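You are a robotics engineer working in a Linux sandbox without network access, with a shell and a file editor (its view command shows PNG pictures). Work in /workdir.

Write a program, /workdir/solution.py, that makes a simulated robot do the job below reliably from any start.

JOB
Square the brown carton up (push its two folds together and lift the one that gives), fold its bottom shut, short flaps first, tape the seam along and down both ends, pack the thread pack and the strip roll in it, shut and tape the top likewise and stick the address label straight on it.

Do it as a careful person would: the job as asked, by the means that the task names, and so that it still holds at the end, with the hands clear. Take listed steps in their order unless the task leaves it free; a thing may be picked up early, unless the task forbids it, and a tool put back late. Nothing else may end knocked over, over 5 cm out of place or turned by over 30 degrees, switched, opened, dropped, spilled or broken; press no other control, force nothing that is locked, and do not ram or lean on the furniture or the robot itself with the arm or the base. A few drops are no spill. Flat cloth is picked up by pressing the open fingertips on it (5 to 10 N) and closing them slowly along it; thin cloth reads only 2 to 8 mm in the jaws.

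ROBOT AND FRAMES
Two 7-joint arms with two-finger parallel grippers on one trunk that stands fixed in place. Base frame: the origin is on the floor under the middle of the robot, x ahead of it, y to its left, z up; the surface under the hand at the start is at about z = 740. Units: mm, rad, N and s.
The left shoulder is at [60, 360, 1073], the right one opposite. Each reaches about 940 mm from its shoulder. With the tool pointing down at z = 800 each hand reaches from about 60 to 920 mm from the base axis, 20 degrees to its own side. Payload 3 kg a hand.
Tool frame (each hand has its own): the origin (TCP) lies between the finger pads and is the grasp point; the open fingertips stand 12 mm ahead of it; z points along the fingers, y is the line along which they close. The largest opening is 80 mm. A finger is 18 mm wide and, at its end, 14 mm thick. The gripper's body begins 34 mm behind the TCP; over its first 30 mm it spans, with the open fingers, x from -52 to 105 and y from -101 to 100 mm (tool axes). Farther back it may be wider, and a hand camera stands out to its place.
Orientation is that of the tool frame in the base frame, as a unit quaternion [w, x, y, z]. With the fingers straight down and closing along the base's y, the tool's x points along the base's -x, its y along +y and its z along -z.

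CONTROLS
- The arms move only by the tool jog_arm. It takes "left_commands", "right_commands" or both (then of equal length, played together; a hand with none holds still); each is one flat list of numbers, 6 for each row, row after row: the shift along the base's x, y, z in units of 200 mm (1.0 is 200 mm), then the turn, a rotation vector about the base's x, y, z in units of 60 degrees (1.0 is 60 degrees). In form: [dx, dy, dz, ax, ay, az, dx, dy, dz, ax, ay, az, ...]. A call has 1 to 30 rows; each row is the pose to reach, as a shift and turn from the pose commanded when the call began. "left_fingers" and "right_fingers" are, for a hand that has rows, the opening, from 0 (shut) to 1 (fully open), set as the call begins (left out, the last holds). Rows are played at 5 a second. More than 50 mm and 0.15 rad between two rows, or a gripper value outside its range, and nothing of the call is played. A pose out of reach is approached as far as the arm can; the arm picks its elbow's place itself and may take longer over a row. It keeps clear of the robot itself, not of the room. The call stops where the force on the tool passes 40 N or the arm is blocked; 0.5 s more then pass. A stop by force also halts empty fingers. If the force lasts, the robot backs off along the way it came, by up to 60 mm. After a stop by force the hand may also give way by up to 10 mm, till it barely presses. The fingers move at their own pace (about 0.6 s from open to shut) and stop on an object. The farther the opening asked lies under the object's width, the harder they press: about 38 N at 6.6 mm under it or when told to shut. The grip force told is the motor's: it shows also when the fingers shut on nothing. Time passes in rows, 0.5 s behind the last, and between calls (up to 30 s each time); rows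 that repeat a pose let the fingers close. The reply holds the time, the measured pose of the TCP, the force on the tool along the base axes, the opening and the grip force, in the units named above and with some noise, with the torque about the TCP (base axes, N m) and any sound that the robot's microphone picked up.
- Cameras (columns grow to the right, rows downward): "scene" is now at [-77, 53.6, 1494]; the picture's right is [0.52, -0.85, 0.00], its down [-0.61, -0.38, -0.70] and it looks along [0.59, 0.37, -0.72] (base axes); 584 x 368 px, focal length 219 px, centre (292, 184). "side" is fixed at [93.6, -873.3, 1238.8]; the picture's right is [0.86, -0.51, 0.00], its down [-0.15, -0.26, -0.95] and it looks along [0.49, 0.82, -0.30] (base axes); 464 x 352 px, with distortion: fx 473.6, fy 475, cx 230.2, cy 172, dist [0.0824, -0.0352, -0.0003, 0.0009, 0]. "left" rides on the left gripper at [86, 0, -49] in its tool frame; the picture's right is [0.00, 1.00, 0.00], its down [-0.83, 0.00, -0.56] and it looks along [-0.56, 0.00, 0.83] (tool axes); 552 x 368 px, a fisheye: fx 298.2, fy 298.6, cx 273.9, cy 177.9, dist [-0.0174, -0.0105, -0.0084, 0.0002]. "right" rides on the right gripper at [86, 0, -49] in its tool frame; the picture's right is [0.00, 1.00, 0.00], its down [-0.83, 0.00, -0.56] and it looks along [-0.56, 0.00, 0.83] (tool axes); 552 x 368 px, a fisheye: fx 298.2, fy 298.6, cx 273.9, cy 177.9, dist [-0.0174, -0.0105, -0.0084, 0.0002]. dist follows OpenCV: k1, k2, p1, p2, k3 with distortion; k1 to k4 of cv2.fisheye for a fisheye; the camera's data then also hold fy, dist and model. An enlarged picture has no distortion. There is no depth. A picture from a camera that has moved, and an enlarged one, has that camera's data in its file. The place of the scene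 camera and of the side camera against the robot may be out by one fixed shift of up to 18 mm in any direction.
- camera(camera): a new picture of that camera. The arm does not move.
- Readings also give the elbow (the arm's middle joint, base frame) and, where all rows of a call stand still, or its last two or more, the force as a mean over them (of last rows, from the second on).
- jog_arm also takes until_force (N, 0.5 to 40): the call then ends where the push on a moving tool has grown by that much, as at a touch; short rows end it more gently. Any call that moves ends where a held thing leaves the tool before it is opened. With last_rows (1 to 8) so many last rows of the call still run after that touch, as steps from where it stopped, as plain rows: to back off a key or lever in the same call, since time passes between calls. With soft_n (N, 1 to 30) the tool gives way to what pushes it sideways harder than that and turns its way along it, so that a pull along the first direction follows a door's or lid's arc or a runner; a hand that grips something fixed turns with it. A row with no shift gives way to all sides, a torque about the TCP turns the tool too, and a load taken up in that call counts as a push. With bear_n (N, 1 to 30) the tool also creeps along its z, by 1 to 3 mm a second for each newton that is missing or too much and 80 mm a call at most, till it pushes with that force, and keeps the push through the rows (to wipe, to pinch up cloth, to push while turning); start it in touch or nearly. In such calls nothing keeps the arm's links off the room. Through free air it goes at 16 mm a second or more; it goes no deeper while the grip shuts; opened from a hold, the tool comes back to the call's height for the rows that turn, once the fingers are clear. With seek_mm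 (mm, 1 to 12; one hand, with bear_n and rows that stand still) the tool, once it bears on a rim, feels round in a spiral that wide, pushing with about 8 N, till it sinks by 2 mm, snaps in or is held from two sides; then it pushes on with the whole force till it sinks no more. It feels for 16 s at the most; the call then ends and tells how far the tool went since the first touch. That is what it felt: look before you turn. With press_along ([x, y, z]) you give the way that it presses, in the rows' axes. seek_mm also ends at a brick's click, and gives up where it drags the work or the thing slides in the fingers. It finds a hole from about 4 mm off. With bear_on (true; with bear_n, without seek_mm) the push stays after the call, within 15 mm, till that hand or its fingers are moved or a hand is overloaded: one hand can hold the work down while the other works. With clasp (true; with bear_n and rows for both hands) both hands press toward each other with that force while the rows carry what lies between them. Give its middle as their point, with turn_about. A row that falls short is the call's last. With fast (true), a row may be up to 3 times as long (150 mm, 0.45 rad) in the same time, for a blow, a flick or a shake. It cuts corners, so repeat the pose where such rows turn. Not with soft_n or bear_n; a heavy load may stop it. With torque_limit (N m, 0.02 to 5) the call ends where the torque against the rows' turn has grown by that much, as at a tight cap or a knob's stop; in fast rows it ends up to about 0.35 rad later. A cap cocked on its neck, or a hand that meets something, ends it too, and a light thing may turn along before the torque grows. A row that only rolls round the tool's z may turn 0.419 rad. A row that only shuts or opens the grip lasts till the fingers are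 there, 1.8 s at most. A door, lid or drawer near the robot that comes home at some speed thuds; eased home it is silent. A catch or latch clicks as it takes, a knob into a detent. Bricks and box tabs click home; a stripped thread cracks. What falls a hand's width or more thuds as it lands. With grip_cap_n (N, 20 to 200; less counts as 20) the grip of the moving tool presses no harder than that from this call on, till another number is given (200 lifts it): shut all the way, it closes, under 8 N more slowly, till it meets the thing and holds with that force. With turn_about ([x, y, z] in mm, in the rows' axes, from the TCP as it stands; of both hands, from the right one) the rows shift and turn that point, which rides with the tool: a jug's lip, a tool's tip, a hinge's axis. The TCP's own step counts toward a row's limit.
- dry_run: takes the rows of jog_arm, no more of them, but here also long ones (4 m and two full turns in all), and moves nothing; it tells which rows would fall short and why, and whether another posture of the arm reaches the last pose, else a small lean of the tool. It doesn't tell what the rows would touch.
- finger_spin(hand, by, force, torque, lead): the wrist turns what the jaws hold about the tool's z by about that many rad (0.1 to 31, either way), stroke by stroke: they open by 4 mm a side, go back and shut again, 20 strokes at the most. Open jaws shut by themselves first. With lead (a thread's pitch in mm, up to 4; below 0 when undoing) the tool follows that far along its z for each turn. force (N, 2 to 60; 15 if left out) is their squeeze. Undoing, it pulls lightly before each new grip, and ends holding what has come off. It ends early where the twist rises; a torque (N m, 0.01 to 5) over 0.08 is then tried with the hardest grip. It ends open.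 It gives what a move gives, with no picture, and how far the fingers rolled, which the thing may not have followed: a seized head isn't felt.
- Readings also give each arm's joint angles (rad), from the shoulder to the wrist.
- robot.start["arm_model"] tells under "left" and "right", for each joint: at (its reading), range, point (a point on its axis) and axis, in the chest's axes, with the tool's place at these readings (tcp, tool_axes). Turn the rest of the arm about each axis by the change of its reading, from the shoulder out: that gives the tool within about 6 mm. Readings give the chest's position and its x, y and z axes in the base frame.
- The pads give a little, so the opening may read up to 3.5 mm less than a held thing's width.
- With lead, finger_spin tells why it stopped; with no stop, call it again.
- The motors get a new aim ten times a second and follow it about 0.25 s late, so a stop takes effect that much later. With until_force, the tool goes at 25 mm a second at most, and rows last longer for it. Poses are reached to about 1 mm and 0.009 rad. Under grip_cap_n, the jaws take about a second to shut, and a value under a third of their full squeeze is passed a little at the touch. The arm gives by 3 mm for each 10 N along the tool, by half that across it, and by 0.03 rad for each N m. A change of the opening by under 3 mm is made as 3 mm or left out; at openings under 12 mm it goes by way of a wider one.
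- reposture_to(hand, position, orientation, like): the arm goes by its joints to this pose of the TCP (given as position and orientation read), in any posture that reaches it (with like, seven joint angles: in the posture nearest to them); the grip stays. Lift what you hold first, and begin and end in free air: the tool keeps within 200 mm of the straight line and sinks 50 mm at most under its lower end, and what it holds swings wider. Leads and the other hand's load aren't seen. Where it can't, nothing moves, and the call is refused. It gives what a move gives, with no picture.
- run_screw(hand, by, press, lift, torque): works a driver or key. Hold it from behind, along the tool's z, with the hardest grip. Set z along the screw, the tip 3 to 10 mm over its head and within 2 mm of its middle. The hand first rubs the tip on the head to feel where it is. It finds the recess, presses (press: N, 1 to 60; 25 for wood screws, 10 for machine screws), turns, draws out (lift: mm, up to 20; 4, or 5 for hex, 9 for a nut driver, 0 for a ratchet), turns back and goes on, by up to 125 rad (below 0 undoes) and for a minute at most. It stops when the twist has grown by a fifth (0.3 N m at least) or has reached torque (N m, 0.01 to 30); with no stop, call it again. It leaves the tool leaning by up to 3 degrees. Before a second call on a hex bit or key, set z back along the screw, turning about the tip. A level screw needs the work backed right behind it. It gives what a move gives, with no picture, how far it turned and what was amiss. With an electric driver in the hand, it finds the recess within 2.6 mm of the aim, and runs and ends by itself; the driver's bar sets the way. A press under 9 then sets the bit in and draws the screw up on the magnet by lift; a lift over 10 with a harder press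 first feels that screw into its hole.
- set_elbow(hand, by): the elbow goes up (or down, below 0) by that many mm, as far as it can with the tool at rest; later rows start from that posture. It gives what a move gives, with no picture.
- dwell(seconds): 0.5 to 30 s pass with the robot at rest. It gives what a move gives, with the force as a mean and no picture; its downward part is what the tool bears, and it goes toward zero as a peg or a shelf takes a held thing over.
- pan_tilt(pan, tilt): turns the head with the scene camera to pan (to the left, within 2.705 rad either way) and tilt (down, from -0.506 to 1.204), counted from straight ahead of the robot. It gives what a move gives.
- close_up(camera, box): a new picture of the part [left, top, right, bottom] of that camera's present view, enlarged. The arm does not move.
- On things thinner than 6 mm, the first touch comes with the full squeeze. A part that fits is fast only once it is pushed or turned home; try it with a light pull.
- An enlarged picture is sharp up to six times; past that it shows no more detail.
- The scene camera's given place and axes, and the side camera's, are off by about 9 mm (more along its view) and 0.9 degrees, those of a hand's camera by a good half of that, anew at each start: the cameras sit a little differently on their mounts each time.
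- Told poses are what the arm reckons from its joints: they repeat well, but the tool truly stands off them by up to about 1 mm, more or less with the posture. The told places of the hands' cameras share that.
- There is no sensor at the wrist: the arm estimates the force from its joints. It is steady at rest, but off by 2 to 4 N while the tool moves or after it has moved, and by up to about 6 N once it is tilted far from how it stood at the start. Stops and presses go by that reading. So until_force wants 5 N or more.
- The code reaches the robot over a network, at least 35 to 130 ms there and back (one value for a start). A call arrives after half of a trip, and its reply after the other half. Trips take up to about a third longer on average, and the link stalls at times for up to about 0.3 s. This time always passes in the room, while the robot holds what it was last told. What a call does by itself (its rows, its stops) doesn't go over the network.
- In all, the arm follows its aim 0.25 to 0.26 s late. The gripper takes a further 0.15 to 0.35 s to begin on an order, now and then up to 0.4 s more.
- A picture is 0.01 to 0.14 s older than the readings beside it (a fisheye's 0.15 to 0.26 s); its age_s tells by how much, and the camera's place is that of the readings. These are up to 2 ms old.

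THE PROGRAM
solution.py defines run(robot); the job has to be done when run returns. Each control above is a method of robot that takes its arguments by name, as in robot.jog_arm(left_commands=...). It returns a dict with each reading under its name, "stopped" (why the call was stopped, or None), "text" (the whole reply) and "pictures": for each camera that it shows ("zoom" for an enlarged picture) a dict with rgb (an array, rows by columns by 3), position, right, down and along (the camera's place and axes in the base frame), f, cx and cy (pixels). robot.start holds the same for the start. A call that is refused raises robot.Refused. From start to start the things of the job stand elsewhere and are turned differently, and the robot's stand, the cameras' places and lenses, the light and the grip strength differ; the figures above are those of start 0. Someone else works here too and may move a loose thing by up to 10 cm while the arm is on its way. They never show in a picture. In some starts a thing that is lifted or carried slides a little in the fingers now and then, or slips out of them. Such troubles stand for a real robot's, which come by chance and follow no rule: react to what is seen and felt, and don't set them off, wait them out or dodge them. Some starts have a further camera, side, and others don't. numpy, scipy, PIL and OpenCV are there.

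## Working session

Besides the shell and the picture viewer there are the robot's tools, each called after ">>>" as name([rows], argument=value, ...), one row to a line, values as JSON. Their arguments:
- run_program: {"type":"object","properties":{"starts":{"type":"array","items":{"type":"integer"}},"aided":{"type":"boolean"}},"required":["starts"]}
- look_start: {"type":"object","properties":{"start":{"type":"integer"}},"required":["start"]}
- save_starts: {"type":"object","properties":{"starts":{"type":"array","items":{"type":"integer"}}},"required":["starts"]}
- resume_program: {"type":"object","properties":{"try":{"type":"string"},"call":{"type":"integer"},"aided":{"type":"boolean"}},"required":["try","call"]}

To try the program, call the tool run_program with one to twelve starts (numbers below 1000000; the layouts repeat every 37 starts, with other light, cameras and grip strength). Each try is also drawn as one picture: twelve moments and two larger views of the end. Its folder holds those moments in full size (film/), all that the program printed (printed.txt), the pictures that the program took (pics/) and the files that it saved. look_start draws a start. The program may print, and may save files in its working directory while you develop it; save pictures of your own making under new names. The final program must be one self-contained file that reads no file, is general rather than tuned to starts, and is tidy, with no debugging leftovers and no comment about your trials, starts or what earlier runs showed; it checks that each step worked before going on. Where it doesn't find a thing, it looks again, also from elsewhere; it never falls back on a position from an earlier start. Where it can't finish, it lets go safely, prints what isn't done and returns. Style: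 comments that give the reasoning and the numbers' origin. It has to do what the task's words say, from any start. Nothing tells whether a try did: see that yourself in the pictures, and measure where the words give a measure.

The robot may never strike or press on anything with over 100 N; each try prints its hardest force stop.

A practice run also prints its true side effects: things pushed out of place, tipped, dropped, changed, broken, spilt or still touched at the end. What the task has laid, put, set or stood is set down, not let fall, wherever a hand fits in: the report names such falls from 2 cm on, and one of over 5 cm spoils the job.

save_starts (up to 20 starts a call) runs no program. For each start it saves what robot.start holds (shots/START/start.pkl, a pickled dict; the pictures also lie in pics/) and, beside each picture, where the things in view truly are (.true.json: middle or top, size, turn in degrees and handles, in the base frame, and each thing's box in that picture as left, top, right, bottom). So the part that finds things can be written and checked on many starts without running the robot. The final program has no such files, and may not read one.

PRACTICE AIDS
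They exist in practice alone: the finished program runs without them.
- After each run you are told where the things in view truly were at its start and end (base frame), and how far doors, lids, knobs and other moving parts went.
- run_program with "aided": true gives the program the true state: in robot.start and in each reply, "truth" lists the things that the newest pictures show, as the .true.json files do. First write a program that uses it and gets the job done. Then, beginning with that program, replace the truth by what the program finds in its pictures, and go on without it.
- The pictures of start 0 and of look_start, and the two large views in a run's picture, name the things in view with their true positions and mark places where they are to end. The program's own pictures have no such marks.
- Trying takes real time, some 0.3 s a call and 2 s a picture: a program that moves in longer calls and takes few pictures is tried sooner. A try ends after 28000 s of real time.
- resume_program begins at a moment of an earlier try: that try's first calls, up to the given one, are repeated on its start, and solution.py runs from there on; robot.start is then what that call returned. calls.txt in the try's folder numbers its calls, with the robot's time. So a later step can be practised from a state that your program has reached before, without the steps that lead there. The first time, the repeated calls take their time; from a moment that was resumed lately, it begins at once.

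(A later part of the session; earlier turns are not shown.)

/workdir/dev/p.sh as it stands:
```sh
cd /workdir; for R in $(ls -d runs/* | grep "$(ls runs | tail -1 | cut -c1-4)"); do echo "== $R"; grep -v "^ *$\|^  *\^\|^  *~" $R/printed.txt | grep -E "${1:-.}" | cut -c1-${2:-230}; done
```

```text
truly, parts that move: brown carton back top flap turns from 90 (shut) to 0 (open) degrees: 0 at the start, -98.1 to 1.2 on the way, -53.3 at the end; brown carton back wall turns from 90 (shut) to 0 (open) degrees: 178 at the start, 45.8 to 178 on the way, 90.9 at the end; brown carton right top flap turns from 90 (shut) to 0 (open) degrees: -0 at the start, -0.1 to -0 on the way, -0 at the end; brown carton front top flap turns from 90 (shut) to 0 (open) degrees: 0 at the start, -97.8 to 0.8 on the way, -53.1 at the end; brown carton back bottom flap turns from 90 (shut) to 0 (open) degrees: 0 at the start, -0.3 to 90.7 on the way, 90.4 at the end; brown carton left top flap turns from 90 (shut) to 0 (open) degrees: 0 at the start, 0 to 0.2 on the way, 0.2 at the end; brown carton left wall turns from 90 (shut) to 0 (open) degrees: 2 at the start, 2 to 134.2 on the way, 89.1 at the end; brown carton right bottom flap turns from 90 (shut) to 0 (open) degrees: -0 at the start, -0 to 163.6 on the way, 90.6 at the end
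                                                                                                                                                                                                                                                                                                                                                                                                                                                                                                                                                                                                                                                                                                                                                                                                                                                                                                                                                                                                                                                                                                                                                                                                                                                                                                                                                                                                                                                                                                                                                                                                                                                                                                                                                                                                                                                                                                                                                                                                                                                                                                                                                                                                                                                                                                                                                                                                                                                                                                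                                                                                   END @ 525 ey 365

start 22: the program ran to its end; ended at 139 s after 94 calls; force stops 0; side effects: swap carton left is still touched; swap carton left bottom is still touched; picture: runs/079_start22/film.png
truly, at the start (base frame, mm): brown carton middle [723.0, 24.0, 742.0], turned -90.0 degrees; thread pack middle [601.0, 247.0, 765.0], turned 115.0 degrees; brown carton inside top [683.0, 24.0, 813.0], turned -90.0 degrees; strip roll middle [772.0, 213.0, 765.0], turned 8.0 degrees; address label middle [815.0, 361.0, 815.0], turned -81.0 degrees; brown carton back wall middle [722.0, -116.0, 751.0], turned to 178.0 degrees (shut 90.0, open 0.0); brown carton back bottom flap middle [641.0, -116.0, 751.0], turned to 0.0 degrees (shut 90.0, open 0.0); brown carton right wall middle [722.0, -146.0, 744.0], turned to 2.0 degrees (shut 90.0, open 0.0); brown carton right bottom flap middle [645.0, -146.0, 744.0], turned to -0.0 degrees (shut 90.0, open 0.0); brown carton back top flap middle [804.0, -116.0, 751.0], turned to 0.0 degrees (shut 90.0, open 0.0); brown carton right top flap middle [800.0, -146.0, 744.0], turned to -0.0 degrees (shut 90.0, open 0.0); brown carton front bottom flap middle [641.0, 24.0, 742.0], turned to 0.0 degrees (shut 90.0, open 0.0); brown carton left wall middle [723.0, 54.0, 748.0], turned to 2.0 degrees (shut 90.0, open 0.0); brown carton left bottom flap middle [645.0, 54.0, 748.0], turned to 0.0 degrees (shut 90.0, open 0.0); red tape gun middle [684.0, -318.0, 769.0], turned 12.0 degrees; brown carton front top flap middle [804.0, 24.0, 742.0], turned to 0.0 degrees (shut 90.0, open 0.0)
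truly, at the end (base frame, mm): thread pack middle [668.0, 332.0, 765.0], turned -180.0 degrees; brown carton inside top [441.0, 164.0, 813.0], turned -95.0 degrees; strip roll middle [772.0, 213.0, 765.0], turned 8.0 degrees; address label middle [815.0, 361.0, 815.0], turned -81.0 degrees; brown carton back wall middle [468.0, 21.0, 751.0], turned to 178.0 degrees (shut 90.0, open 0.0); brown carton left wall middle [483.0, 190.0, 748.0], turned to 2.0 degrees (shut 90.0, open 0.0); brown carton right wall middle [465.0, -10.0, 744.0], turned to 2.0 degrees (shut 90.0, open 0.0); brown carton front bottom flap middle [399.0, 167.0, 742.0], turned to 0.1 degrees (shut 90.0, open 0.0); brown carton back top flap middle [549.0, 13.0, 751.0], turned to 0.0 degrees (shut 90.0, open 0.0); brown carton left bottom flap middle [406.0, 197.0, 748.0], turned to 0.1 degrees (shut 90.0, open 0.0); brown carton right top flap middle [542.0, -16.0, 744.0], turned to -0.0 degrees (shut 90.0, open 0.0); brown carton back bottom flap middle [387.0, 28.0, 751.0], turned to 0.0 degrees (shut 90.0, open 0.0); brown carton left top flap middle [560.0, 183.0, 748.0], turned to 0.0 degrees (shut 90.0, open 0.0); brown carton front top flap middle [561.0, 152.0, 742.0], turned to 0.0 degrees (shut 90.0, open 0.0); brown carton right bottom flap middle [388.0, -2.0, 744.0], turned to 0.0 degrees (shut 90.0, open 0.0); red tape gun middle [684.0, -318.0, 769.0], turned 12.0 degrees
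truly, parts that move: brown carton back wall turns from 90 (shut) to 0 (open) degrees: 178 at the start, 178 to 178 on the way, 178 at the end; brown carton back bottom flap turns from 90 (shut) to 0 (open) degrees: 0 at the start, 0 to 0 on the way, 0 at the end; brown carton right wall turns from 90 (shut) to 0 (open) degrees: 2 at the start, 2 to 2 on the way, 2 at the end; brown carton right bottom flap turns from 90 (shut) to 0 (open) degrees: -0 at the start, -0 to -0 on the way, 0 at the end; brown carton back top flap turns from 90 (shut) to 0 (open) degrees: 0 at the start, 0 to 0 on the way, 0 at the end; brown carton right top flap turns from 90 (shut) to 0 (open) degrees: -0 at the start, -0 to -0 on the way, -0 at the end; brown carton front bottom flap turns from 90 (shut) to 0 (open) degrees: 0 at the start, 0 to 0.1 on the way, 0.1 at the end; brown carton left wall turns from 90 (shut) to 0 (open) degrees: 2 at the start, 2 to 2 on the way, 2 at the end
                                                                                                                                                                                                                                                                                                                                                                                                                                                                                                                                                                                                                                                                                                                                                                                                                                                                                                                                                                                                                                                                                                                                                                                                                                                                                                                                                                                                                                                                     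                                                                                                                                                                                                                                                                                                                                                                                                                                                                                                                                                                                                                                                                                                                                                                                                                                                                                                                                                                                                                                                                                                               END @ 94 ey 497

start 25: the program ran to its end; ended at 911 s after 512 calls; force stops 0; side effects: none; picture: runs/079_start25/film.png
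truly, at the start (base frame, mm): thread pack middle [551.0, 348.0, 765.0], turned 120.0 degrees; brown carton inside top [513.0, 19.0, 813.0], turned -154.0 degrees; strip roll middle [486.0, 175.0, 765.0], turned 92.0 degrees; address label middle [763.0, 254.0, 815.0], turned -58.0 degrees; brown carton back wall middle [405.0, -78.0, 751.0], turned to 178.0 degrees (shut 90.0, open 0.0); brown carton back top flap middle [440.0, -151.0, 751.0], turned to 0.0 degrees (shut 90.0, open 0.0); brown carton front top flap middle [566.0, -90.0, 742.0], turned to 0.0 degrees (shut 90.0, open 0.0); brown carton left wall middle [558.0, -4.0, 748.0], turned to 2.0 degrees (shut 90.0, open 0.0); brown carton left top flap middle [591.0, -73.0, 748.0], turned to 0.0 degrees (shut 90.0, open 0.0); brown carton right wall middle [377.0, -91.0, 744.0], turned to 2.0 degrees (shut 90.0, open 0.0); brown carton right top flap middle [411.0, -161.0, 744.0], turned to -0.0 degrees (shut 90.0, open 0.0); brown carton back bottom flap middle [369.0, -5.0, 751.0], turned to 0.0 degrees (shut 90.0, open 0.0); brown carton front bottom flap middle [495.0, 56.0, 742.0], turned to 0.0 degrees (shut 90.0, open 0.0); brown carton left bottom flap middle [524.0, 66.0, 748.0], turned to 0.0 degrees (shut 90.0, open 0.0); brown carton right bottom flap middle [344.0, -21.0, 744.0], turned to -0.0 degrees (shut 90.0, open 0.0); carton leaflet middle [810.0, -59.0, 873.0], turned -92.0 degrees
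truly, at the end (base frame, mm): brown carton middle [448.0, 133.0, 787.0], turned 0.0 degrees; thread pack middle [488.0, 72.0, 772.0], turned -178.0 degrees; brown carton inside top [448.0, 62.0, 748.0], turned 0.0 degrees; strip roll middle [405.0, 50.0, 773.0], turned -58.0 degrees; address label middle [763.0, 254.0, 815.0], turned -58.0 degrees; brown carton front top flap middle [448.0, 162.0, 854.0], turned to -53.2 degrees (shut 90.0, open 0.0); brown carton right top flap middle [551.0, 62.0, 865.0], turned to -0.1 degrees (shut 90.0, open 0.0); brown carton back top flap middle [450.0, -39.0, 855.0], turned to -53.0 degrees (shut 90.0, open 0.0); red tape gun middle [594.0, -353.0, 769.0], turned 0.0 degrees; brown carton left top flap middle [347.0, 61.0, 865.0], turned to 0.0 degrees (shut 90.0, open 0.0); brown carton right wall middle [551.0, 61.0, 787.0], turned to 89.2 degrees (shut 90.0, open 0.0)
truly, parts that move: brown carton back wall turns from 90 (shut) to 0 (open) degrees: 178 at the start, 45.6 to 178 on the way, 90.8 at the end; brown carton back top flap turns from 90 (shut) to 0 (open) degrees: 0 at the start, -97.8 to 1.3 on the way, -53 at the end; brown carton front top flap turns from 90 (shut) to 0 (open) degrees: 0 at the start, -98.1 to 0.4 on the way, -53.2 at the end; brown carton left wall turns from 90 (shut) to 0 (open) degrees: 2 at the start, 2 to 134.4 on the way, 89.2 at the end; brown carton left top flap turns from 90 (shut) to 0 (open) degrees: 0 at the start, 0 to 0 on the way, 0 at the end; brown carton right wall turns from 90 (shut) to 0 (open) degrees: 2 at the start, 2 to 134.4 on the way, 89.2 at the end; brown carton right top flap turns from 90 (shut) to 0 (open) degrees: -0 at the start, -0.1 to -0 on the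 way, -0.1 at the end; brown carton back bottom flap turns from 90 (shut) to 0 (open) degrees: 0 at the start, -0.1 to 90.6 on the way, 90.4 at the end
                                                                                                                                                                                                                                                                                                                                                                                                                                                                                                                                                                                                                                                                                                                                                                                                                                                                                                                                                                                                                                                                                                                                                                                                                                                                                                                                                                                                                                                                                                                                                                                                                                                                                                                                                                                                                                                                                                                                                                                                                                                                                                                                                                                                                                                                                                                                        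                                                                                                                                                                                                                                           END @ 512 ey 363

start 26: the program ran to its end; ended at 615 s after 343 calls; force stops 0; side effects: none; picture: runs/079_start26/film.png
truly, at the start (base frame, mm): thread pack middle [592.0, 269.0, 765.0], turned 63.0 degrees; brown carton inside top [530.0, 75.0, 813.0], turned -151.0 degrees; strip roll middle [412.0, 242.0, 765.0], turned -154.0 degrees; address label middle [726.0, 273.0, 815.0], turned -117.0 degrees; brown carton back top flap middle [466.0, -99.0, 751.0], turned to 0.0 degrees (shut 90.0, open 0.0); brown carton back wall middle [427.0, -27.0, 751.0], turned to 178.0 degrees (shut 90.0, open 0.0); brown carton right top flap middle [438.0, -110.0, 744.0], turned to -0.0 degrees (shut 90.0, open 0.0); brown carton right wall middle [400.0, -42.0, 744.0], turned to 2.0 degrees (shut 90.0, open 0.0); brown carton front top flap middle [588.0, -31.0, 742.0], turned to 0.0 degrees (shut 90.0, open 0.0); brown carton back bottom flap middle [388.0, 44.0, 751.0], turned to 0.0 degrees (shut 90.0, open 0.0); brown carton left top flap middle [613.0, -13.0, 748.0], turned to 0.0 degrees (shut 90.0, open 0.0); brown carton right bottom flap middle [363.0, 26.0, 744.0], turned to -0.0 degrees (shut 90.0, open 0.0); brown carton left wall middle [576.0, 55.0, 748.0], turned to 2.0 degrees (shut 90.0, open 0.0); brown carton front bottom flap middle [510.0, 111.0, 742.0], turned to 0.0 degrees (shut 90.0, open 0.0); brown carton left bottom flap middle [538.0, 122.0, 748.0], turned to 0.0 degrees (shut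 90.0, open 0.0); label feeder middle [749.0, 261.0, 777.0], turned -117.0 degrees
truly, at the end (base frame, mm): brown carton middle [452.0, 130.0, 856.0], turned 179.0 degrees; thread pack middle [604.0, 380.0, 765.0], turned -44.0 degrees; brown carton inside top [451.0, 58.0, 896.0], turned 179.0 degrees; strip roll middle [698.0, 131.0, 765.0], turned -139.0 degrees; address label middle [726.0, 273.0, 815.0], turned -117.0 degrees; red tape gun middle [658.0, -201.0, 789.0], turned 177.0 degrees; brown carton back bottom flap middle [448.0, 14.0, 925.0], turned to 49.8 degrees (shut 90.0, open 0.0); brown carton back wall middle [448.0, -14.0, 856.0], turned to 91.1 degrees (shut 90.0, open 0.0); brown carton left bottom flap middle [516.0, 58.0, 896.0], turned to 94.4 degrees (shut 90.0, open 0.0); brown carton left wall middle [552.0, 57.0, 856.0], turned to 88.9 degrees (shut 90.0, open 0.0); brown carton front bottom flap middle [452.0, 103.0, 925.0], turned to 49.7 degrees (shut 90.0, open 0.0); brown carton back top flap middle [448.0, -13.0, 775.0], turned to 0.7 degrees (shut 90.0, open 0.0); brown carton right bottom flap middle [384.0, 59.0, 897.0], turned to 91.6 degrees (shut 90.0, open 0.0); brown carton left top flap middle [552.0, 57.0, 779.0], turned to 0.0 degrees (shut 90.0, open 0.0); brown carton right wall middle [348.0, 60.0, 856.0], turned to 88.9 degrees (shut 90.0, open 0.0); carton leaflet middle [900.0, -50.0, 873.0], turned -89.0 degrees
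truly, parts that move: brown carton back top flap turns from 90 (shut) to 0 (open) degrees: 0 at the start, -0.3 to 0.9 on the way, 0.7 at the end; brown carton back wall turns from 90 (shut) to 0 (open) degrees: 178 at the start, 45.8 to 178 on the way, 91.1 at the end; brown carton right top flap turns from 90 (shut) to 0 (open) degrees: -0 at the start, -0.1 to -0 on the way, -0.1 at the end; brown carton right wall turns from 90 (shut) to 0 (open) degrees: 2 at the start, 2 to 134.2 on the way, 88.9 at the end; brown carton front top flap turns from 90 (shut) to 0 (open) degrees: 0 at the start, -0.4 to 0.6 on the way, -0.4 at the end; brown carton back bottom flap turns from 90 (shut) to 0 (open) degrees: 0 at the start, -0.1 to 90.2 on the way, 49.8 at the end; brown carton left top flap turns from 90 (shut) to 0 (open) degrees: 0 at the start, 0 to 0 on the way, 0 at the end; brown carton right bottom flap turns from 90 (shut) to 0 (open) degrees: -0 at the start, -0.1 to 163 on the way, 91.6 at the end
                                                                                                                                                                                                                                                                                                                                                                                                                                                                                                                                                                                                                                                                                                                                                                                                                                                                                                                                                                                                                                                                                                                                                                                                                                                                                                                                                                                                                             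                                                                                                                                                                                                                                                                                                                                                                                                                                                                                                                                                                                                                                                                                                                                                                                                                                                                                                                                                                                                                                                                                                                                                      END @ 343 ey 360

start 27: the program ran to its end; ended at 913 s after 533 calls; force stops 0; side effects: none; picture: runs/079_start27/film.png
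truly, at the start (base frame, mm): brown carton middle [540.0, 24.0, 742.0], turned -66.0 degrees; thread pack middle [612.0, 226.0, 765.0], turned 165.0 degrees; brown carton inside top [504.0, 8.0, 813.0], turned -66.0 degrees; strip roll middle [421.0, 191.0, 765.0], turned 92.0 degrees; address label middle [734.0, 256.0, 815.0], turned -93.0 degrees; brown carton back wall middle [597.0, -104.0, 751.0], turned to 178.0 degrees (shut 90.0, open 0.0); brown carton right wall middle [609.0, -132.0, 744.0], turned to 2.0 degrees (shut 90.0, open 0.0); brown carton back top flap middle [671.0, -71.0, 751.0], turned to 0.0 degrees (shut 90.0, open 0.0); brown carton back bottom flap middle [522.0, -137.0, 751.0], turned to 0.0 degrees (shut 90.0, open 0.0); brown carton right top flap middle [680.0, -100.0, 744.0], turned to -0.0 degrees (shut 90.0, open 0.0); brown carton right bottom flap middle [538.0, -163.0, 744.0], turned to -0.0 degrees (shut 90.0, open 0.0); brown carton front top flap middle [615.0, 57.0, 742.0], turned to 0.0 degrees (shut 90.0, open 0.0); brown carton front bottom flap middle [466.0, -8.0, 742.0], turned to 0.0 degrees (shut 90.0, open 0.0); carton leaflet middle [871.0, -55.0, 873.0], turned -88.0 degrees; brown carton left wall middle [528.0, 52.0, 748.0], turned to 2.0 degrees (shut 90.0, open 0.0); brown carton left top flap middle [599.0, 83.0, 748.0], turned to 0.0 degrees (shut 90.0, open 0.0)
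truly, at the end (base frame, mm): brown carton middle [449.0, 132.0, 787.0], turned 0.0 degrees; thread pack middle [493.0, 70.0, 772.0], turned -179.0 degrees; brown carton inside top [449.0, 60.0, 748.0], turned 0.0 degrees; strip roll middle [406.0, 49.0, 773.0], turned -58.0 degrees; address label middle [734.0, 256.0, 815.0], turned -93.0 degrees; brown carton left top flap middle [348.0, 59.0, 865.0], turned to 0.2 degrees (shut 90.0, open 0.0); brown carton left wall middle [348.0, 59.0, 787.0], turned to 89.1 degrees (shut 90.0, open 0.0); brown carton back wall middle [451.0, -12.0, 787.0], turned to 90.9 degrees (shut 90.0, open 0.0); brown carton back top flap middle [451.0, -41.0, 854.0], turned to -53.1 degrees (shut 90.0, open 0.0); brown carton left bottom flap middle [384.0, 60.0, 746.0], turned to 90.0 degrees (shut 90.0, open 0.0); brown carton back bottom flap middle [451.0, 24.0, 742.0], turned to 90.3 degrees (shut 90.0, open 0.0); brown carton front top flap middle [448.0, 160.0, 854.0], turned to -53.1 degrees (shut 90.0, open 0.0); brown carton front bottom flap middle [449.0, 96.0, 742.0], turned to 90.3 degrees (shut 90.0, open 0.0); brown carton right top flap middle [552.0, 60.0, 865.0], turned to -0.0 degrees (shut 90.0, open 0.0); brown carton right bottom flap middle [516.0, 60.0, 746.0], turned to 90.0 degrees (shut 90.0, open 0.0); brown carton right wall middle [552.0, 60.0, 787.0], turned to 89.1 degrees (shut 90.0, open 0.0)
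truly, parts that move: brown carton back wall turns from 90 (shut) to 0 (open) degrees: 178 at the start, 45.5 to 178 on the way, 90.9 at the end; brown carton right wall turns from 90 (shut) to 0 (open) degrees: 2 at the start, 2 to 134.5 on the way, 89.1 at the end; brown carton back top flap turns from 90 (shut) to 0 (open) degrees: 0 at the start, -97.9 to 0.9 on the way, -53.1 at the end; brown carton back bottom flap turns from 90 (shut) to 0 (open) degrees: 0 at the start, -0.2 to 90.5 on the way, 90.3 at the end; brown carton right top flap turns from 90 (shut) to 0 (open) degrees: -0 at the start, -0 to -0 on the way, -0 at the end; brown carton right bottom flap turns from 90 (shut) to 0 (open) degrees: -0 at the start, -0 to 161.4 on the way, 90 at the end; brown carton front top flap turns from 90 (shut) to 0 (open) degrees: 0 at the start, -97.9 to 0.3 on the way, -53.1 at the end; brown carton front bottom flap turns from 90 (shut) to 0 (open) degrees: 0 at the start, 0 to 90.5 on the way, 90.3 at the end
                                                                                                                                                                                                                                                                                                                                                                                                                                                                                                                                                                                                                                                                                                                                                                                                                                                                                                                                                                                                                                                                                                                                                                                                                                                                                                                                                                                                                    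                                                                                                                                                                                                                                                                                                                                                                                                                                                                                                                                                                                                                                                                                                                                                                                                                                                                                                                                                                                                                                                                                                                                                               END @ 533 ey 371

start 29: the program ran to its end; ended at 963 s after 497 calls; force stops 0; side effects: none; picture: runs/079_start29/film.png
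truly, at the start (base frame, mm): brown carton middle [732.0, 55.0, 742.0], turned 158.0 degrees; thread pack middle [474.0, 316.0, 765.0], turned 138.0 degrees; brown carton inside top [746.0, 92.0, 813.0], turned 158.0 degrees; strip roll middle [669.0, 328.0, 765.0], turned 144.0 degrees; address label middle [760.0, 373.0, 815.0], turned -91.0 degrees; brown carton back top flap middle [572.0, 32.0, 751.0], turned to 0.0 degrees (shut 90.0, open 0.0); brown carton right top flap middle [545.0, 46.0, 744.0], turned to -0.0 degrees (shut 90.0, open 0.0); brown carton back wall middle [602.0, 107.0, 751.0], turned to 178.0 degrees (shut 90.0, open 0.0); brown carton right wall middle [574.0, 118.0, 744.0], turned to 2.0 degrees (shut 90.0, open 0.0); brown carton front top flap middle [702.0, -20.0, 742.0], turned to 0.0 degrees (shut 90.0, open 0.0); brown carton left top flap middle [731.0, -28.0, 748.0], turned to 0.0 degrees (shut 90.0, open 0.0); brown carton right bottom flap middle [603.0, 190.0, 744.0], turned to -0.0 degrees (shut 90.0, open 0.0); brown carton back bottom flap middle [632.0, 183.0, 751.0], turned to 0.0 degrees (shut 90.0, open 0.0); brown carton left wall middle [760.0, 44.0, 748.0], turned to 2.0 degrees (shut 90.0, open 0.0); brown carton front bottom flap middle [762.0, 131.0, 742.0], turned to 0.0 degrees (shut 90.0, open 0.0); brown carton left bottom flap middle [788.0, 116.0, 748.0], turned to 0.0 degrees (shut 90.0, open 0.0)
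truly, at the end (base frame, mm): brown carton middle [448.0, 134.0, 787.0], turned -1.0 degrees; thread pack middle [490.0, 73.0, 772.0], turned 178.0 degrees; brown carton inside top [448.0, 62.0, 748.0], turned -1.0 degrees; strip roll middle [408.0, 49.0, 773.0], turned -21.0 degrees; address label middle [760.0, 373.0, 815.0], turned -91.0 degrees; brown carton front top flap middle [449.0, 163.0, 854.0], turned to -53.4 degrees (shut 90.0, open 0.0); brown carton right top flap middle [551.0, 61.0, 865.0], turned to -0.1 degrees (shut 90.0, open 0.0); brown carton back top flap middle [449.0, -38.0, 854.0], turned to -53.3 degrees (shut 90.0, open 0.0); brown carton left top flap middle [347.0, 63.0, 865.0], turned to 0.3 degrees (shut 90.0, open 0.0); brown carton right wall middle [551.0, 61.0, 787.0], turned to 88.8 degrees (shut 90.0, open 0.0)
truly, parts that move: brown carton back top flap turns from 90 (shut) to 0 (open) degrees: 0 at the start, -98.1 to 1.3 on the way, -53.3 at the end; brown carton right top flap turns from 90 (shut) to 0 (open) degrees: -0 at the start, -0.1 to -0 on the way, -0.1 at the end; brown carton back wall turns from 90 (shut) to 0 (open) degrees: 178 at the start, 45.7 to 178 on the way, 91.2 at the end; brown carton right wall turns from 90 (shut) to 0 (open) degrees: 2 at the start, 2 to 134.3 on the way, 88.8 at the end; brown carton front top flap turns from 90 (shut) to 0 (open) degrees: 0 at the start, -98.4 to 1 on the way, -53.4 at the end; brown carton left top flap turns from 90 (shut) to 0 (open) degrees: 0 at the start, 0 to 0.4 on the way, 0.3 at the end; brown carton right bottom flap turns from 90 (shut) to 0 (open) degrees: -0 at the start, -0 to 172 on the way, 90 at the end; brown carton back bottom flap turns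 from 90 (shut) to 0 (open) degrees: 0 at the start, -0.1 to 90.5 on the way, 90.3 at the end
                                                                                                                                                                                                                                                                                                                                                                                                                                                                                                                                                                                                                                                                                                                                                                                                                                                                                                                                                                                                                                                                                                                                                                                                                                                                                                                                                                                                                                                                                                                                                                                                                                                                                                                                                                                                                                                                                                                                                                                                                                                                                                                                                                                                                                                                                                                                                                                                  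                                                                                                                                                                                 END @ 497 ey 361

start 32: the program ran to its end; ended at 524 s after 300 calls; force stops 0; side effects: none; picture: runs/079_start32/film.png
truly, at the start (base frame, mm): brown carton middle [725.0, 93.0, 742.0], turned -109.0 degrees; thread pack middle [754.0, 388.0, 765.0], turned 20.0 degrees; brown carton inside top [688.0, 106.0, 813.0], turned -109.0 degrees; strip roll middle [545.0, 310.0, 765.0], turned -95.0 degrees; address label middle [927.0, 294.0, 815.0], turned -86.0 degrees; brown carton back wall middle [680.0, -40.0, 751.0], turned to 178.0 degrees (shut 90.0, open 0.0); brown carton back top flap middle [757.0, -66.0, 751.0], turned to 0.0 degrees (shut 90.0, open 0.0); brown carton right bottom flap middle [597.0, -43.0, 744.0], turned to -0.0 degrees (shut 90.0, open 0.0); brown carton back bottom flap middle [603.0, -13.0, 751.0], turned to 0.0 degrees (shut 90.0, open 0.0); red tape gun middle [794.0, -326.0, 769.0], turned 12.0 degrees; brown carton front top flap middle [802.0, 67.0, 742.0], turned to 0.0 degrees (shut 90.0, open 0.0); brown carton front bottom flap middle [648.0, 119.0, 742.0], turned to 0.0 degrees (shut 90.0, open 0.0); brown carton left wall middle [735.0, 121.0, 748.0], turned to 2.0 degrees (shut 90.0, open 0.0); brown carton left top flap middle [808.0, 96.0, 748.0], turned to 0.0 degrees (shut 90.0, open 0.0); brown carton left bottom flap middle [662.0, 146.0, 748.0], turned to 0.0 degrees (shut 90.0, open 0.0); carton leaflet middle [1034.0, -5.0, 873.0], turned -90.0 degrees
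truly, at the end (base frame, mm): brown carton middle [451.0, 132.0, 856.0], turned 180.0 degrees; thread pack middle [754.0, 388.0, 765.0], turned 20.0 degrees; brown carton inside top [450.0, 60.0, 896.0], turned 180.0 degrees; strip roll middle [544.0, 404.0, 765.0], turned -80.0 degrees; address label middle [927.0, 294.0, 815.0], turned -86.0 degrees; brown carton front bottom flap middle [450.0, 105.0, 925.0], turned to 49.7 degrees (shut 90.0, open 0.0); brown carton left bottom flap middle [516.0, 60.0, 895.0], turned to 95.5 degrees (shut 90.0, open 0.0); brown carton back bottom flap middle [449.0, 15.0, 925.0], turned to 49.4 degrees (shut 90.0, open 0.0); brown carton left wall middle [551.0, 59.0, 856.0], turned to 89.4 degrees (shut 90.0, open 0.0); brown carton right bottom flap middle [383.0, 60.0, 898.0], turned to 90.2 degrees (shut 90.0, open 0.0); brown carton back wall middle [449.0, -12.0, 856.0], turned to 90.6 degrees (shut 90.0, open 0.0); brown carton right wall middle [348.0, 61.0, 856.0], turned to 89.4 degrees (shut 90.0, open 0.0); brown carton front top flap middle [451.0, 132.0, 775.0], turned to 0.0 degrees (shut 90.0, open 0.0)
truly, parts that move: brown carton back wall turns from 90 (shut) to 0 (open) degrees: 178 at the start, 45.1 to 178 on the way, 90.6 at the end; brown carton back top flap turns from 90 (shut) to 0 (open) degrees: 0 at the start, -0.1 to 0.7 on the way, 0.7 at the end; brown carton right bottom flap turns from 90 (shut) to 0 (open) degrees: -0 at the start, -0 to 161.1 on the way, 90.2 at the end; brown carton back bottom flap turns from 90 (shut) to 0 (open) degrees: 0 at the start, 0 to 89.8 on the way, 49.4 at the end; brown carton front top flap turns from 90 (shut) to 0 (open) degrees: 0 at the start, 0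 to 0.8 on the way, 0 at the end; brown carton front bottom flap turns from 90 (shut) to 0 (open) degrees: 0 at the start, 0 to 90 on the way, 49.7 at the end; brown carton left wall turns from 90 (shut) to 0 (open) degrees: 2 at the start, 2 to 134.9 on the way, 89.4 at the end; brown carton left top flap turns from 90 (shut) to 0 (open) degrees: 0 at the start, 0 to 0 on the way, 0 at the end
                                                                                                                                                                                                                                                                                                                                                                                                                                                                                                                                                                                                                                                                                                                                                                                                                                                                                                                                                                                                                                                                                                                                                                                                                                                                                                                                                                                                                                                                                                                                                                                                                                                                                                                                                                                                                                                                                                                                                                                                                                                                                  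                                                                                                                                                                                                                                                                                                                                                                                                                                                                                                 END @ 300 ey 360

start 13: the program ran to its end; ended at 907 s after 517 calls; force stops 0; side effects: none; picture: runs/079_start13/film.png
truly, at the start (base frame, mm): thread pack middle [460.0, 223.0, 765.0], turned -54.0 degrees; brown carton inside top [538.0, 18.0, 813.0], turned -122.0 degrees; strip roll middle [413.0, 332.0, 765.0], turned 22.0 degrees; address label middle [726.0, 297.0, 815.0], turned -100.0 degrees; brown carton back bottom flap middle [428.0, -78.0, 751.0], turned to 0.0 degrees (shut 90.0, open 0.0); brown carton back wall middle [497.0, -121.0, 751.0], turned to 178.0 degrees (shut 90.0, open 0.0); brown carton right bottom flap middle [415.0, -105.0, 744.0], turned to -0.0 degrees (shut 90.0, open 0.0); brown carton right wall middle [481.0, -147.0, 744.0], turned to 2.0 degrees (shut 90.0, open 0.0); brown carton front bottom flap middle [503.0, 40.0, 742.0], turned to 0.0 degrees (shut 90.0, open 0.0); brown carton left bottom flap middle [522.0, 64.0, 748.0], turned to 0.0 degrees (shut 90.0, open 0.0); brown carton left wall middle [588.0, 22.0, 748.0], turned to 2.0 degrees (shut 90.0, open 0.0); brown carton back top flap middle [566.0, -165.0, 751.0], turned to 0.0 degrees (shut 90.0, open 0.0); brown carton right top flap middle [546.0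, -188.0, 744.0], turned to -0.0 degrees (shut 90.0, open 0.0); brown carton front top flap middle [641.0, -47.0, 742.0], turned to 0.0 degrees (shut 90.0, open 0.0); brown carton left top flap middle [653.0, -19.0, 748.0], turned to 0.0 degrees (shut 90.0, open 0.0); red tape gun middle [523.0, -324.0, 769.0], turned -14.0 degrees
truly, at the end (base frame, mm): brown carton middle [449.0, 133.0, 787.0], turned 0.0 degrees; thread pack middle [491.0, 73.0, 773.0], turned 1.0 degrees; brown carton inside top [450.0, 62.0, 748.0], turned 0.0 degrees; strip roll middle [409.0, 49.0, 774.0], turned -133.0 degrees; address label middle [726.0, 297.0, 815.0], turned -100.0 degrees; brown carton front top flap middle [449.0, 162.0, 854.0], turned to -53.1 degrees (shut 90.0, open 0.0); brown carton right top flap middle [552.0, 62.0, 865.0], turned to 0.0 degrees (shut 90.0, open 0.0); red tape gun middle [524.0, -324.0, 769.0], turned -14.0 degrees; brown carton back top flap middle [452.0, -39.0, 855.0], turned to -52.9 degrees (shut 90.0, open 0.0); brown carton left top flap middle [349.0, 61.0, 865.0], turned to 0.1 degrees (shut 90.0, open 0.0); label feeder middle [752.0, 292.0, 777.0], turned -100.0 degrees; brown carton right wall middle [552.0, 62.0, 787.0], turned to 89.1 degrees (shut 90.0, open 0.0)
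truly, parts that move: brown carton back bottom flap turns from 90 (shut) to 0 (open) degrees: 0 at the start, 0 to 90.6 on the way, 90.4 at the end; brown carton back wall turns from 90 (shut) to 0 (open) degrees: 178 at the start, 45.8 to 178 on the way, 90.9 at the end; brown carton right bottom flap turns from 90 (shut) to 0 (open) degrees: -0 at the start, -0 to 170.2 on the way, 90.9 at the end; brown carton right wall turns from 90 (shut) to 0 (open) degrees: 2 at the start, 2 to 134.2 on the way, 89.1 at the end; brown carton front bottom flap turns from 90 (shut) to 0 (open) degrees: 0 at the start, 0 to 90.6 on the way, 90.4 at the end; brown carton left bottom flap turns from 90 (shut) to 0 (open) degrees: 0 at the start, 0 to 162.2 on the way, 90.9 at the end; brown carton left wall turns from 90 (shut) to 0 (open) degrees: 2 at the start, 2 to 134.2 on the way, 89.1 at the end; brown carton back top flap turns from 90 (shut) to 0 (open) degrees: 0 at the start, -97.5 to 0.9 on the way, -52.9 at the end
                                                                                                                                                                                                                                                                                                                                                                                                                                                                                                                                                                                                                                                                                                                                                                                                                                                                                                                                                                                                                                                                                                                                                                                                                                                                                                                                                                                                                        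                                                                                                                                                                                                                                                                                                                                                                                                                                                                                                                                                                                                                                                                                                                                                                                                                                                                                                                                                                                                                                                                                                                                                           END @ 517 ey 361

start 0: the program ran to its end; ended at 839 s after 453 calls; force stops 0; side effects: none; picture: runs/079_start0/film.png
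truly, at the start (base frame, mm): brown carton middle [638.0, 61.0, 742.0], turned -74.0 degrees; thread pack middle [651.0, 403.0, 765.0], turned 15.0 degrees; brown carton inside top [600.0, 50.0, 813.0], turned -74.0 degrees; strip roll middle [630.0, 268.0, 765.0], turned 160.0 degrees; address label middle [785.0, 252.0, 815.0], turned -79.0 degrees; brown carton back bottom flap middle [599.0, -96.0, 751.0], turned to 0.0 degrees (shut 90.0, open 0.0); brown carton front bottom flap middle [560.0, 38.0, 742.0], turned to 0.0 degrees (shut 90.0, open 0.0); brown carton right bottom flap middle [611.0, -124.0, 744.0], turned to -0.0 degrees (shut 90.0, open 0.0); brown carton left bottom flap middle [555.0, 68.0, 748.0], turned to 0.0 degrees (shut 90.0, open 0.0); brown carton back wall middle [677.0, -73.0, 751.0], turned to 178.0 degrees (shut 90.0, open 0.0); brown carton right wall middle [686.0, -102.0, 744.0], turned to 2.0 degrees (shut 90.0, open 0.0); brown carton left wall middle [629.0, 90.0, 748.0], turned to 2.0 degrees (shut 90.0, open 0.0); brown carton back top flap middle [755.0, -50.0, 751.0], turned to 0.0 degrees (shut 90.0, open 0.0); brown carton right top flap middle [760.0, -80.0, 744.0], turned to -0.0 degrees (shut 90.0, open 0.0); brown carton front top flap middle [716.0, 84.0, 742.0], turned to 0.0 degrees (shut 90.0, open 0.0); brown carton left top flap middle [704.0, 112.0, 748.0], turned to 0.0 degrees (shut 90.0, open 0.0)
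truly, at the end (base frame, mm): brown carton middle [448.0, 133.0, 787.0], turned 1.0 degrees; thread pack middle [491.0, 72.0, 772.0], turned 1.0 degrees; brown carton inside top [449.0, 61.0, 748.0], turned 1.0 degrees; strip roll middle [405.0, 48.0, 773.0], turned -15.0 degrees; address label middle [785.0, 252.0, 815.0], turned -79.0 degrees; brown carton front top flap middle [448.0, 161.0, 855.0], turned to -52.8 degrees (shut 90.0, open 0.0); brown carton right top flap middle [553.0, 62.0, 865.0], turned to -0.0 degrees (shut 90.0, open 0.0); brown carton back top flap middle [454.0, -39.0, 854.0], turned to -53.2 degrees (shut 90.0, open 0.0); brown carton left top flap middle [349.0, 60.0, 865.0], turned to 0.2 degrees (shut 90.0, open 0.0); brown carton right wall middle [553.0, 62.0, 787.0], turned to 88.5 degrees (shut 90.0, open 0.0)
truly, parts that move: brown carton back bottom flap turns from 90 (shut) to 0 (open) degrees: 0 at the start, -0.2 to 90.5 on the way, 90.3 at the end; brown carton front bottom flap turns from 90 (shut) to 0 (open) degrees: 0 at the start, 0 to 90.5 on the way, 90.4 at the end; brown carton right bottom flap turns from 90 (shut) to 0 (open) degrees: -0 at the start, -0 to 162.8 on the way, 90 at the end; brown carton left bottom flap turns from 90 (shut) to 0 (open) degrees: 0 at the start, 0 to 167.2 on the way, 90 at the end; brown carton back wall turns from 90 (shut) to 0 (open) degrees: 178 at the start, 45.7 to 178 on the way, 91.5 at the end; brown carton right wall turns from 90 (shut) to 0 (open) degrees: 2 at the start, 2 to 134.3 on the way, 88.5 at the end; brown carton left wall turns from 90 (shut) to 0 (open) degrees: 2 at the start, 2 to 134.3 on the way, 88.5 at the end; brown carton back top flap turns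 from 90 (shut) to 0 (open) degrees: 0 at the start, -98.1 to 1.1 on the way, -53.2 at the end
                                                                                                                                                                                                                                                                                                                                                                                                                                                                                                                                                                                                                                                                                                                                                                                                                                                                                                                                                                                                                                                                                                                                                                                                                                                                                                                                                                                                                                                                                                                                                                                                                                                                                                                                                                                                                                                                                                                                                                                                                                                                                                                                                                                                                                                                                                                                                                                                 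                                                                                                                                                                                  END @ 453 ey 361
```

```bash
cd /workdir; sh dev/p.sh "FAILED|stopped|thud|REFUSED|POSTURE" 260
```

```text
== runs/079_start0
FAILED pack the strip roll the strip roll isn't to be seen @ 453
== runs/079_start13
  #101 jog_arm heard: thud | stopped in row 5 (left hand): the held thing left the tool; the commanded pose is now the measured one
  #392 POSTURE left [-0.0, -0.03, 0.61, 2.31, 0.02, 0.86, 0.6] [0.038, -0.086, 0.03, 2.377, -0.009, 0.852, 0.077]
  #392 reposture_to heard: thud | stopped (left hand): the held thing left the tool; the commanded pose is now the measured one
  #419 POSTURE left [-0.0, -0.03, 0.61, 2.31, 0.02, 0.86, 0.6] [0.271, -0.03, 0.335, 2.313, 0.014, 0.857, 0.6]
FAILED pack the strip roll the strip roll isn't to be seen @ 517
== runs/079_start18
FAILED tape the bottom the roller doesn't find the carton's end @ 285
== runs/079_start2
  #75 POSTURE left [0.24, 0.15, -0.2, 2.13, 0.04, 0.86, 0.01] [0.333, 0.134, -0.239, 2.159, 0.044, 0.855, -0.246]
  #75 reposture_to heard: thud | stopped (left hand): the held thing left the tool; the commanded pose is now the measured one
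FAILED pack the strip roll the strip roll isn't to be seen @ 487
== runs/079_start20
FAILED pack the strip roll the strip roll isn't to be seen @ 515
== runs/079_start21
FAILED pack the strip roll the strip roll isn't to be seen @ 525
== runs/079_start22
  #94 jog_arm the left forearm leant on something, up to 24 N | stopped in row 17 (left hand): the arm was blocked (hand on something outside); the commanded pose is now the measured one
    raise Trouble(reply["stopped"])
<run_path>.Trouble: stopped in row 17 (left hand): the arm was blocked (hand on something outside); the commanded pose is now the measured one
FAILED draw the flat carton to the work place stopped in row 17 (left hand): the arm was blocked (hand on something outside); the commanded pose is now the measured one @ 94
== runs/079_start25
FAILED pack the strip roll the strip roll isn't to be seen @ 512
== runs/079_start26
  #60 POSTURE left [-0.0, -0.0, 0.18, 2.32, 0.0, 0.82, 0.18] [0.346, -0.003, -0.166, 2.327, 0.003, 0.813, 0.182]
  #305 reposture_to heard: thud | stopped (right hand): the held thing left the tool; the commanded pose is now the measured one
FAILED tape the bottom the tape gun isn't to be seen @ 343
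== runs/079_start27
  #22 POSTURE left [0.0, 0.0, 0.62, 2.14, -0.0, 1.0, -0.25] [0.688, 0.003, -0.065, 2.14, 0.002, 1.0, -0.253]
  #412 POSTURE left [-0.0, -0.03, 0.61, 2.31, 0.02, 0.86, 0.58] [0.517, -0.023, 0.087, 2.306, 0.01, 0.857, 0.585]
FAILED pack the strip roll the strip roll can't be picked up @ 533
== runs/079_start29
  #399 POSTURE left [-0.0, -0.03, 0.61, 2.31, 0.03, 0.86, 0.6] [0.29, -0.03, 0.321, 2.314, 0.009, 0.853, 0.609]
FAILED pack the strip roll the strip roll isn't to be seen @ 497
== runs/079_start32
  #261 jog_arm heard: thud | stopped in row 6 (right hand): the held thing left the tool; the commanded pose is now the measured one
FAILED tape the bottom the tape gun isn't to be seen @ 300
```

```bash
cd /workdir; sh dev/p.sh "inside" 100 | head -50; grep -n "" runs/079_start0/printed.txt | sed -n '/STEP 9/,$p' | cut -c1-200 | head -30
```

```text
== runs/079_start0
  #363 inside 3184 [ 45.2  13.5 797. ] || C [450.0, 134.0, 787.0] y0.0 t90 bbf:90 btf:-53 bw:91 fbf:
  #394 inside 0 [0. 0. 0.] || C [448.0, 133.0, 787.0] y1.0 t90 bbf:90 btf:-53 bw:91 fbf:90 ftf:-52 l
== runs/079_start13
  #396 inside 0 [0. 0. 0.] || C [450.0, 132.0, 787.0] y0.0 t90 bbf:90 btf:-52 bw:90 fbf:90 ftf:-53 l
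  #427 inside 2960 [ 46.8  11.7 797. ] || C [450.0, 134.0, 787.0] y0.0 t90 bbf:90 btf:-52 bw:90 fbf:
  #458 inside 0 [0. 0. 0.] || C [449.0, 133.0, 787.0] y0.0 t90 bbf:90 btf:-52 bw:90 fbf:90 ftf:-53 l
== runs/079_start18
== runs/079_start2
  #403 inside 2592 [ 50.9  13.6 797. ] || C [451.0, 135.0, 787.0] y-1.0 t90 bbf:90 btf:-52 bw:91 fbf
  #434 inside 0 [0. 0. 0.] || C [450.0, 134.0, 787.0] y0.0 t90 bbf:90 btf:-53 bw:91 fbf:90 ftf:-52 l
== runs/079_start20
  #437 inside 3056 [ 45.7  12.6 797. ] || C [451.0, 135.0, 787.0] y0.0 t90 bbf:90 btf:-52 bw:89 fbf:
  #468 inside 0 [0. 0. 0.] || C [450.0, 134.0, 787.0] y1.0 t90 bbf:90 btf:-52 bw:89 fbf:90 ftf:-53 l
== runs/079_start21
  #435 inside 2832 [ 49.2  15.  797. ] || C [451.0, 134.0, 787.0] y0.0 t90 bbf:90 btf:-53 bw:90 fbf:
  #466 inside 0 [0. 0. 0.] || C [451.0, 134.0, 787.0] y0.0 t90 bbf:90 btf:-53 bw:90 fbf:90 ftf:-53 l
== runs/079_start22
== runs/079_start25
  #422 inside 2784 [ 45.7  15.3 797. ] || C [450.0, 135.0, 787.0] y-1.0 t90 bbf:90 btf:-52 bw:90 fbf
  #453 inside 0 [0. 0. 0.] || C [448.0, 133.0, 787.0] y0.0 t90 bbf:90 btf:-53 bw:90 fbf:90 ftf:-53 l
== runs/079_start26
== runs/079_start27
  #420 inside 2992 [ 47.2  15.2 797. ] || C [451.0, 133.0, 787.0] y-1.0 t90 bbf:90 btf:-53 bw:90 fbf
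  #451 inside 0 [0. 0. 0.] || C [449.0, 132.0, 787.0] y0.0 t90 bbf:90 btf:-53 bw:90 fbf:90 ftf:-53 l
== runs/079_start29
  #407 inside 3088 [ 43.7  15.3 797. ] || C [449.0, 134.0, 787.0] y-1.0 t90 bbf:90 btf:-53 bw:91 fbf
  #438 inside 0 [0. 0. 0.] || C [448.0, 134.0, 787.0] y-1.0 t90 bbf:90 btf:-53 bw:91 fbf:90 ftf:-53 
== runs/079_start32
82:STEP 9 pack the strip roll @ 371 t=724 ey 365
83:  #377 spot strip roll [628.5 268.4   0.5] lie0 tilt0 share 1.00 err [-1.5  0.4  0. ]
84:  #381 spot strip roll [627.7 269.6   4.2] lie0 tilt0 share 0.91 err [-2.3  1.6  0. ]
85:  #388 in [-0.8 -0.3  6.3] || C [450.0, 134.0, 787.0] y0.0 t90 bbf:90 btf:-75 bw:91 fbf:90 ftf:-53 lbf:91 ltf:0 lw:88 rbf:90 rtf:0 rw:88
86:  #394 inside 0 [0. 0. 0.] || C [448.0, 133.0, 787.0] y1.0 t90 bbf:90 btf:-53 bw:91 fbf:90 ftf:-52 lbf:90 ltf:0 lw:88 rbf:90 rtf:0 rw:88
87:  #402 measure [450.4  61.7   1.1   0.7  -0.9 -53.9 -54.3] share 0.81 || C [448.0, 133.0, 787.0] y1.0 t90 bbf:90 btf:-53 bw:91 fbf:90 ftf:-52 lbf:90 ltf:0 lw:88 rbf:90 rtf:0 rw:88
88:  #408 spot strip roll None lie0 tilt0 share 0.81 
89:  #413 survey strip roll [338.  66.   0.] 0.16745034 ||
90:  #423 survey strip roll [401.  54.   0.] 0.2376748 ||
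91:  #433 survey strip roll [401.  54.   0.] 0.24283576 ||
92:  #443 survey strip roll [404.  54.   0.] 0.23641774 ||
93:  #453 survey strip roll [404.  54.   0.] 0.22486465 ||
94:Traceback (most recent call last):
95:  File "solution.py", line 633, in <lambda>
96:    ("pack the strip roll", lambda: self.pack(ROLL)),
97:                                    ~~~~~~~~~^^^^^^
98:  File "solution.py", line 1175, in pack
99:    _, position, _ = self.take(thing)
100:                     ~~~~~~~~~^^^^^^^
101:  File "solution.py", line 816, in take
102:    place = self.find(thing)
103:  File "solution.py", line 718, in find
104:    raise Trouble(f"the {thing.name} isn't to be seen")
105:<run_path>.Trouble: the strip roll isn't to be seen
106:FAILED pack the strip roll the strip roll isn't to be seen @ 453
107:                                                                                                                                                                                                    
```

```bash
cd /workdir; for s in 26 32 18; do echo == $s; sed -n '/STEP 5/,$p' runs/079_start$s/printed.txt | grep -v "^ *$\|^  *\^\|^  *~\|File" | cut -c1-210 | head -32; done; tail -22 runs/079_start22/printed.txt | grep -v "^ *$\|^  *\^\|^  *~\|File"| cut -c1-200
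```

```text
== 26
STEP 5 tape the bottom @ 287 t=540 ey 374
  #293 spot tape gun [ 683.3 -374.    -6.5] lie0 tilt0 share 0.98 err [ 0.6 -0.1 -0.5]
  #297 spot tape gun [ 683.3 -372.9   -6.4] lie0 tilt0 share 0.94 err [ 0.6  0.9 -0.4]
  #302 seat 171.4 130.175 || C [452.0, 130.0, 856.0] y179.0 t90 bbf:49 fbf:49 lbf:94 rbf:91 rw:88
  #305 reposture_to heard: thud | stopped (right hand): the held thing left the tool; the commanded pose is now the measured one
  #310 spot tape gun None lie0 tilt90 share 0.11 
  #315 survey tape gun [ 692. -192.  -25.] 0.17111313 ||
  #325 survey tape gun [ 644. -225.    0.] 0.33271563 ||
  #329 spot tape gun None lie0 tilt90 share 0.15 
  #339 survey tape gun [ 644. -225.    0.] 0.34039485 ||
  #343 spot tape gun None lie0 tilt90 share 0.17 
Traceback (most recent call last):
<run_path>.Trouble: the tape gun isn't to be seen
FAILED tape the bottom the tape gun isn't to be seen @ 343
                                                                                                                                                                                                                  
== 32
STEP 5 tape the bottom @ 236 t=445 ey 376
  #242 spot tape gun [ 759.6 -351.3   11.9] lie0 tilt0 share 0.94 err [-2.1 -0.9 -0.1]
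  #246 spot tape gun [ 753.9 -352.3   11.7] lie0 tilt0 share 0.69 err [-7.9 -2.  -0.3]
  #251 spot tape gun [ 759.4 -351.    11.9] lie0 tilt0 share 0.94 err [-2.4 -0.7 -0.1]
  #255 spot tape gun [ 754.7 -352.2   11.7] lie0 tilt0 share 0.78 err [-7.1 -1.8 -0.3]
  #260 seat 149.875 114.1 || C [451.0, 132.0, 856.0] y180.0 t90 bbf:49 fbf:49 ftf:0 lbf:95 rbf:90
  #261 jog_arm heard: thud | stopped in row 6 (right hand): the held thing left the tool; the commanded pose is now the measured one
  #267 spot tape gun None lie0 tilt90 share 0.30 
  #272 survey tape gun [ 725. -375.   20.] 0.4697043 ||
  #276 spot tape gun None lie0 tilt90 share 0.30 
  #286 survey tape gun [ 725. -375.   20.] 0.49106166 ||
  #290 spot tape gun None lie0 tilt90 share 0.31 
  #300 survey tape gun [ 725. -375.   20.] 0.49127322 ||
Traceback (most recent call last):
<run_path>.Trouble: the tape gun isn't to be seen
FAILED tape the bottom the tape gun isn't to be seen @ 300
                                                                                                                                                                                                                  
== 18
STEP 5 tape the bottom @ 253 t=461 ey 374
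  #259 spot tape gun [ 768.7 -286.9    5.9] lie0 tilt0 share 0.97 err [-1.   0.3 -0.1]
  #263 spot tape gun [ 767.6 -287.5    5.7] lie0 tilt0 share 0.97 err [-2.1 -0.4 -0.3]
  #268 seat 173.25 130.7 || C [451.0, 132.0, 856.0] y180.0 t90 bbf:49 fbf:49 lbf:94 rbf:91 rw:89
  #273 seat 169.6 132.825 || C [451.0, 132.0, 856.0] y180.0 t90 bbf:49 bw:90 fbf:49 ftf:0 lbf:94 ltf:0 lw:89 rbf:91 rtf:0 rw:89
  #276 hold [-2.7  3.  19.7] || C [451.0, 131.0, 856.0] y180.0 t90
  #279 roll (112.0, -42, -22) [-3.7  0.1  2.6] shift 4.0 L 178.0 [ 3.1 -0.3 -3.7] -0.48 22.0 1 || C [451.0, 132.0, 856.0] y180.0 t90
  #280 roll (112.0, -42, -22) [-2.9 -0.7  1.6] shift 0.3 L 178.0 [ 5.9 -0.5 -5.4] -0.6 22.2 1 || C [451.0, 132.0, 856.0] y180.0 t90
  #281 roll (112.0, -42, -22) [-2.  -0.9  2.2] shift -2.6 L 178.0 [ 5.8 -0.4 -4.9] -0.78 22.5 1 || C [451.0, 132.0, 856.0] y180.0 t90
  #282 roll (112.0, -42, -22) [-1.8 -0.3  2.3] shift -4.6 L 178.0 [ 6.1 -0.8 -4.5] -0.77 22.8 1 || C [451.0, 132.0, 856.0] y180.0 t90
  #283 roll (112.0, -42, -22) [-2.2 -0.3  2.8] shift -6.4 L 178.0 [ 5.6 -0.3 -4.9] -0.71 23.0 1 || C [451.0, 132.0, 856.0] y180.0 t90
  #284 roll (112.0, -42, -22) [-2.2 -0.9  1.6] shift -8.6 L 178.0 [ 6.1 -0.3 -4.9] -0.71 23.2 1 || C [451.0, 132.0, 856.0] y180.0 t90
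  #285 roll (112.0, -42, -22) [-1.9 -1.1  1.6] shift -10.8 L 178.0 [ 5.9  0.4 -4.9] -0.79 23.5 1 || C [451.0, 132.0, 856.0] y180.0 t90
Traceback (most recent call last):
<run_path>.Trouble: the roller doesn't find the carton's end
FAILED tape the bottom the roller doesn't find the carton's end @ 285
                                                                                                                                                                                                                  
  #59 spot carton [722.2 -46.   -0.9] lie0 tiltNone share 0.86 
  #66 spot thread pack [600.9 246.7 -64.5] lie0 tilt0 share 0.98 err [-0.1 -0.3  0.5]
  #70 spot thread pack [600.6 245.4 -65.3] lie0 tilt0 share 0.82 err [-0.4 -1.6 -0.3]
  #84 spot thread pack [668.1 331.6   0. ] lie0 tilt0 share 0.99 err [ 0.1 -0.4  0. ]
  #88 spot carton [722.2 -45.9  -0.9] lie0 tiltNone share 0.87 
  #94 jog_arm the left forearm leant on something, up to 24 N | stopped in row 17 (left hand): the arm was blocked (hand on something outside); the commanded pose is now the measured one
  #94 ELBOW [306.9, 497.0, 1236.0] [473.5, 161.3, 764.0]
Traceback (most recent call last):
<run_path>.Trouble: stopped in row 17 (left hand): the arm was blocked (hand on something outside); the commanded pose is now the measured one
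FAILED draw the flat carton to the work place stopped in row 17 (left hand): the arm was blocked (hand on something outside); the commanded pose is now the measured one @ 94
                                                                                                                                                                                                        
```

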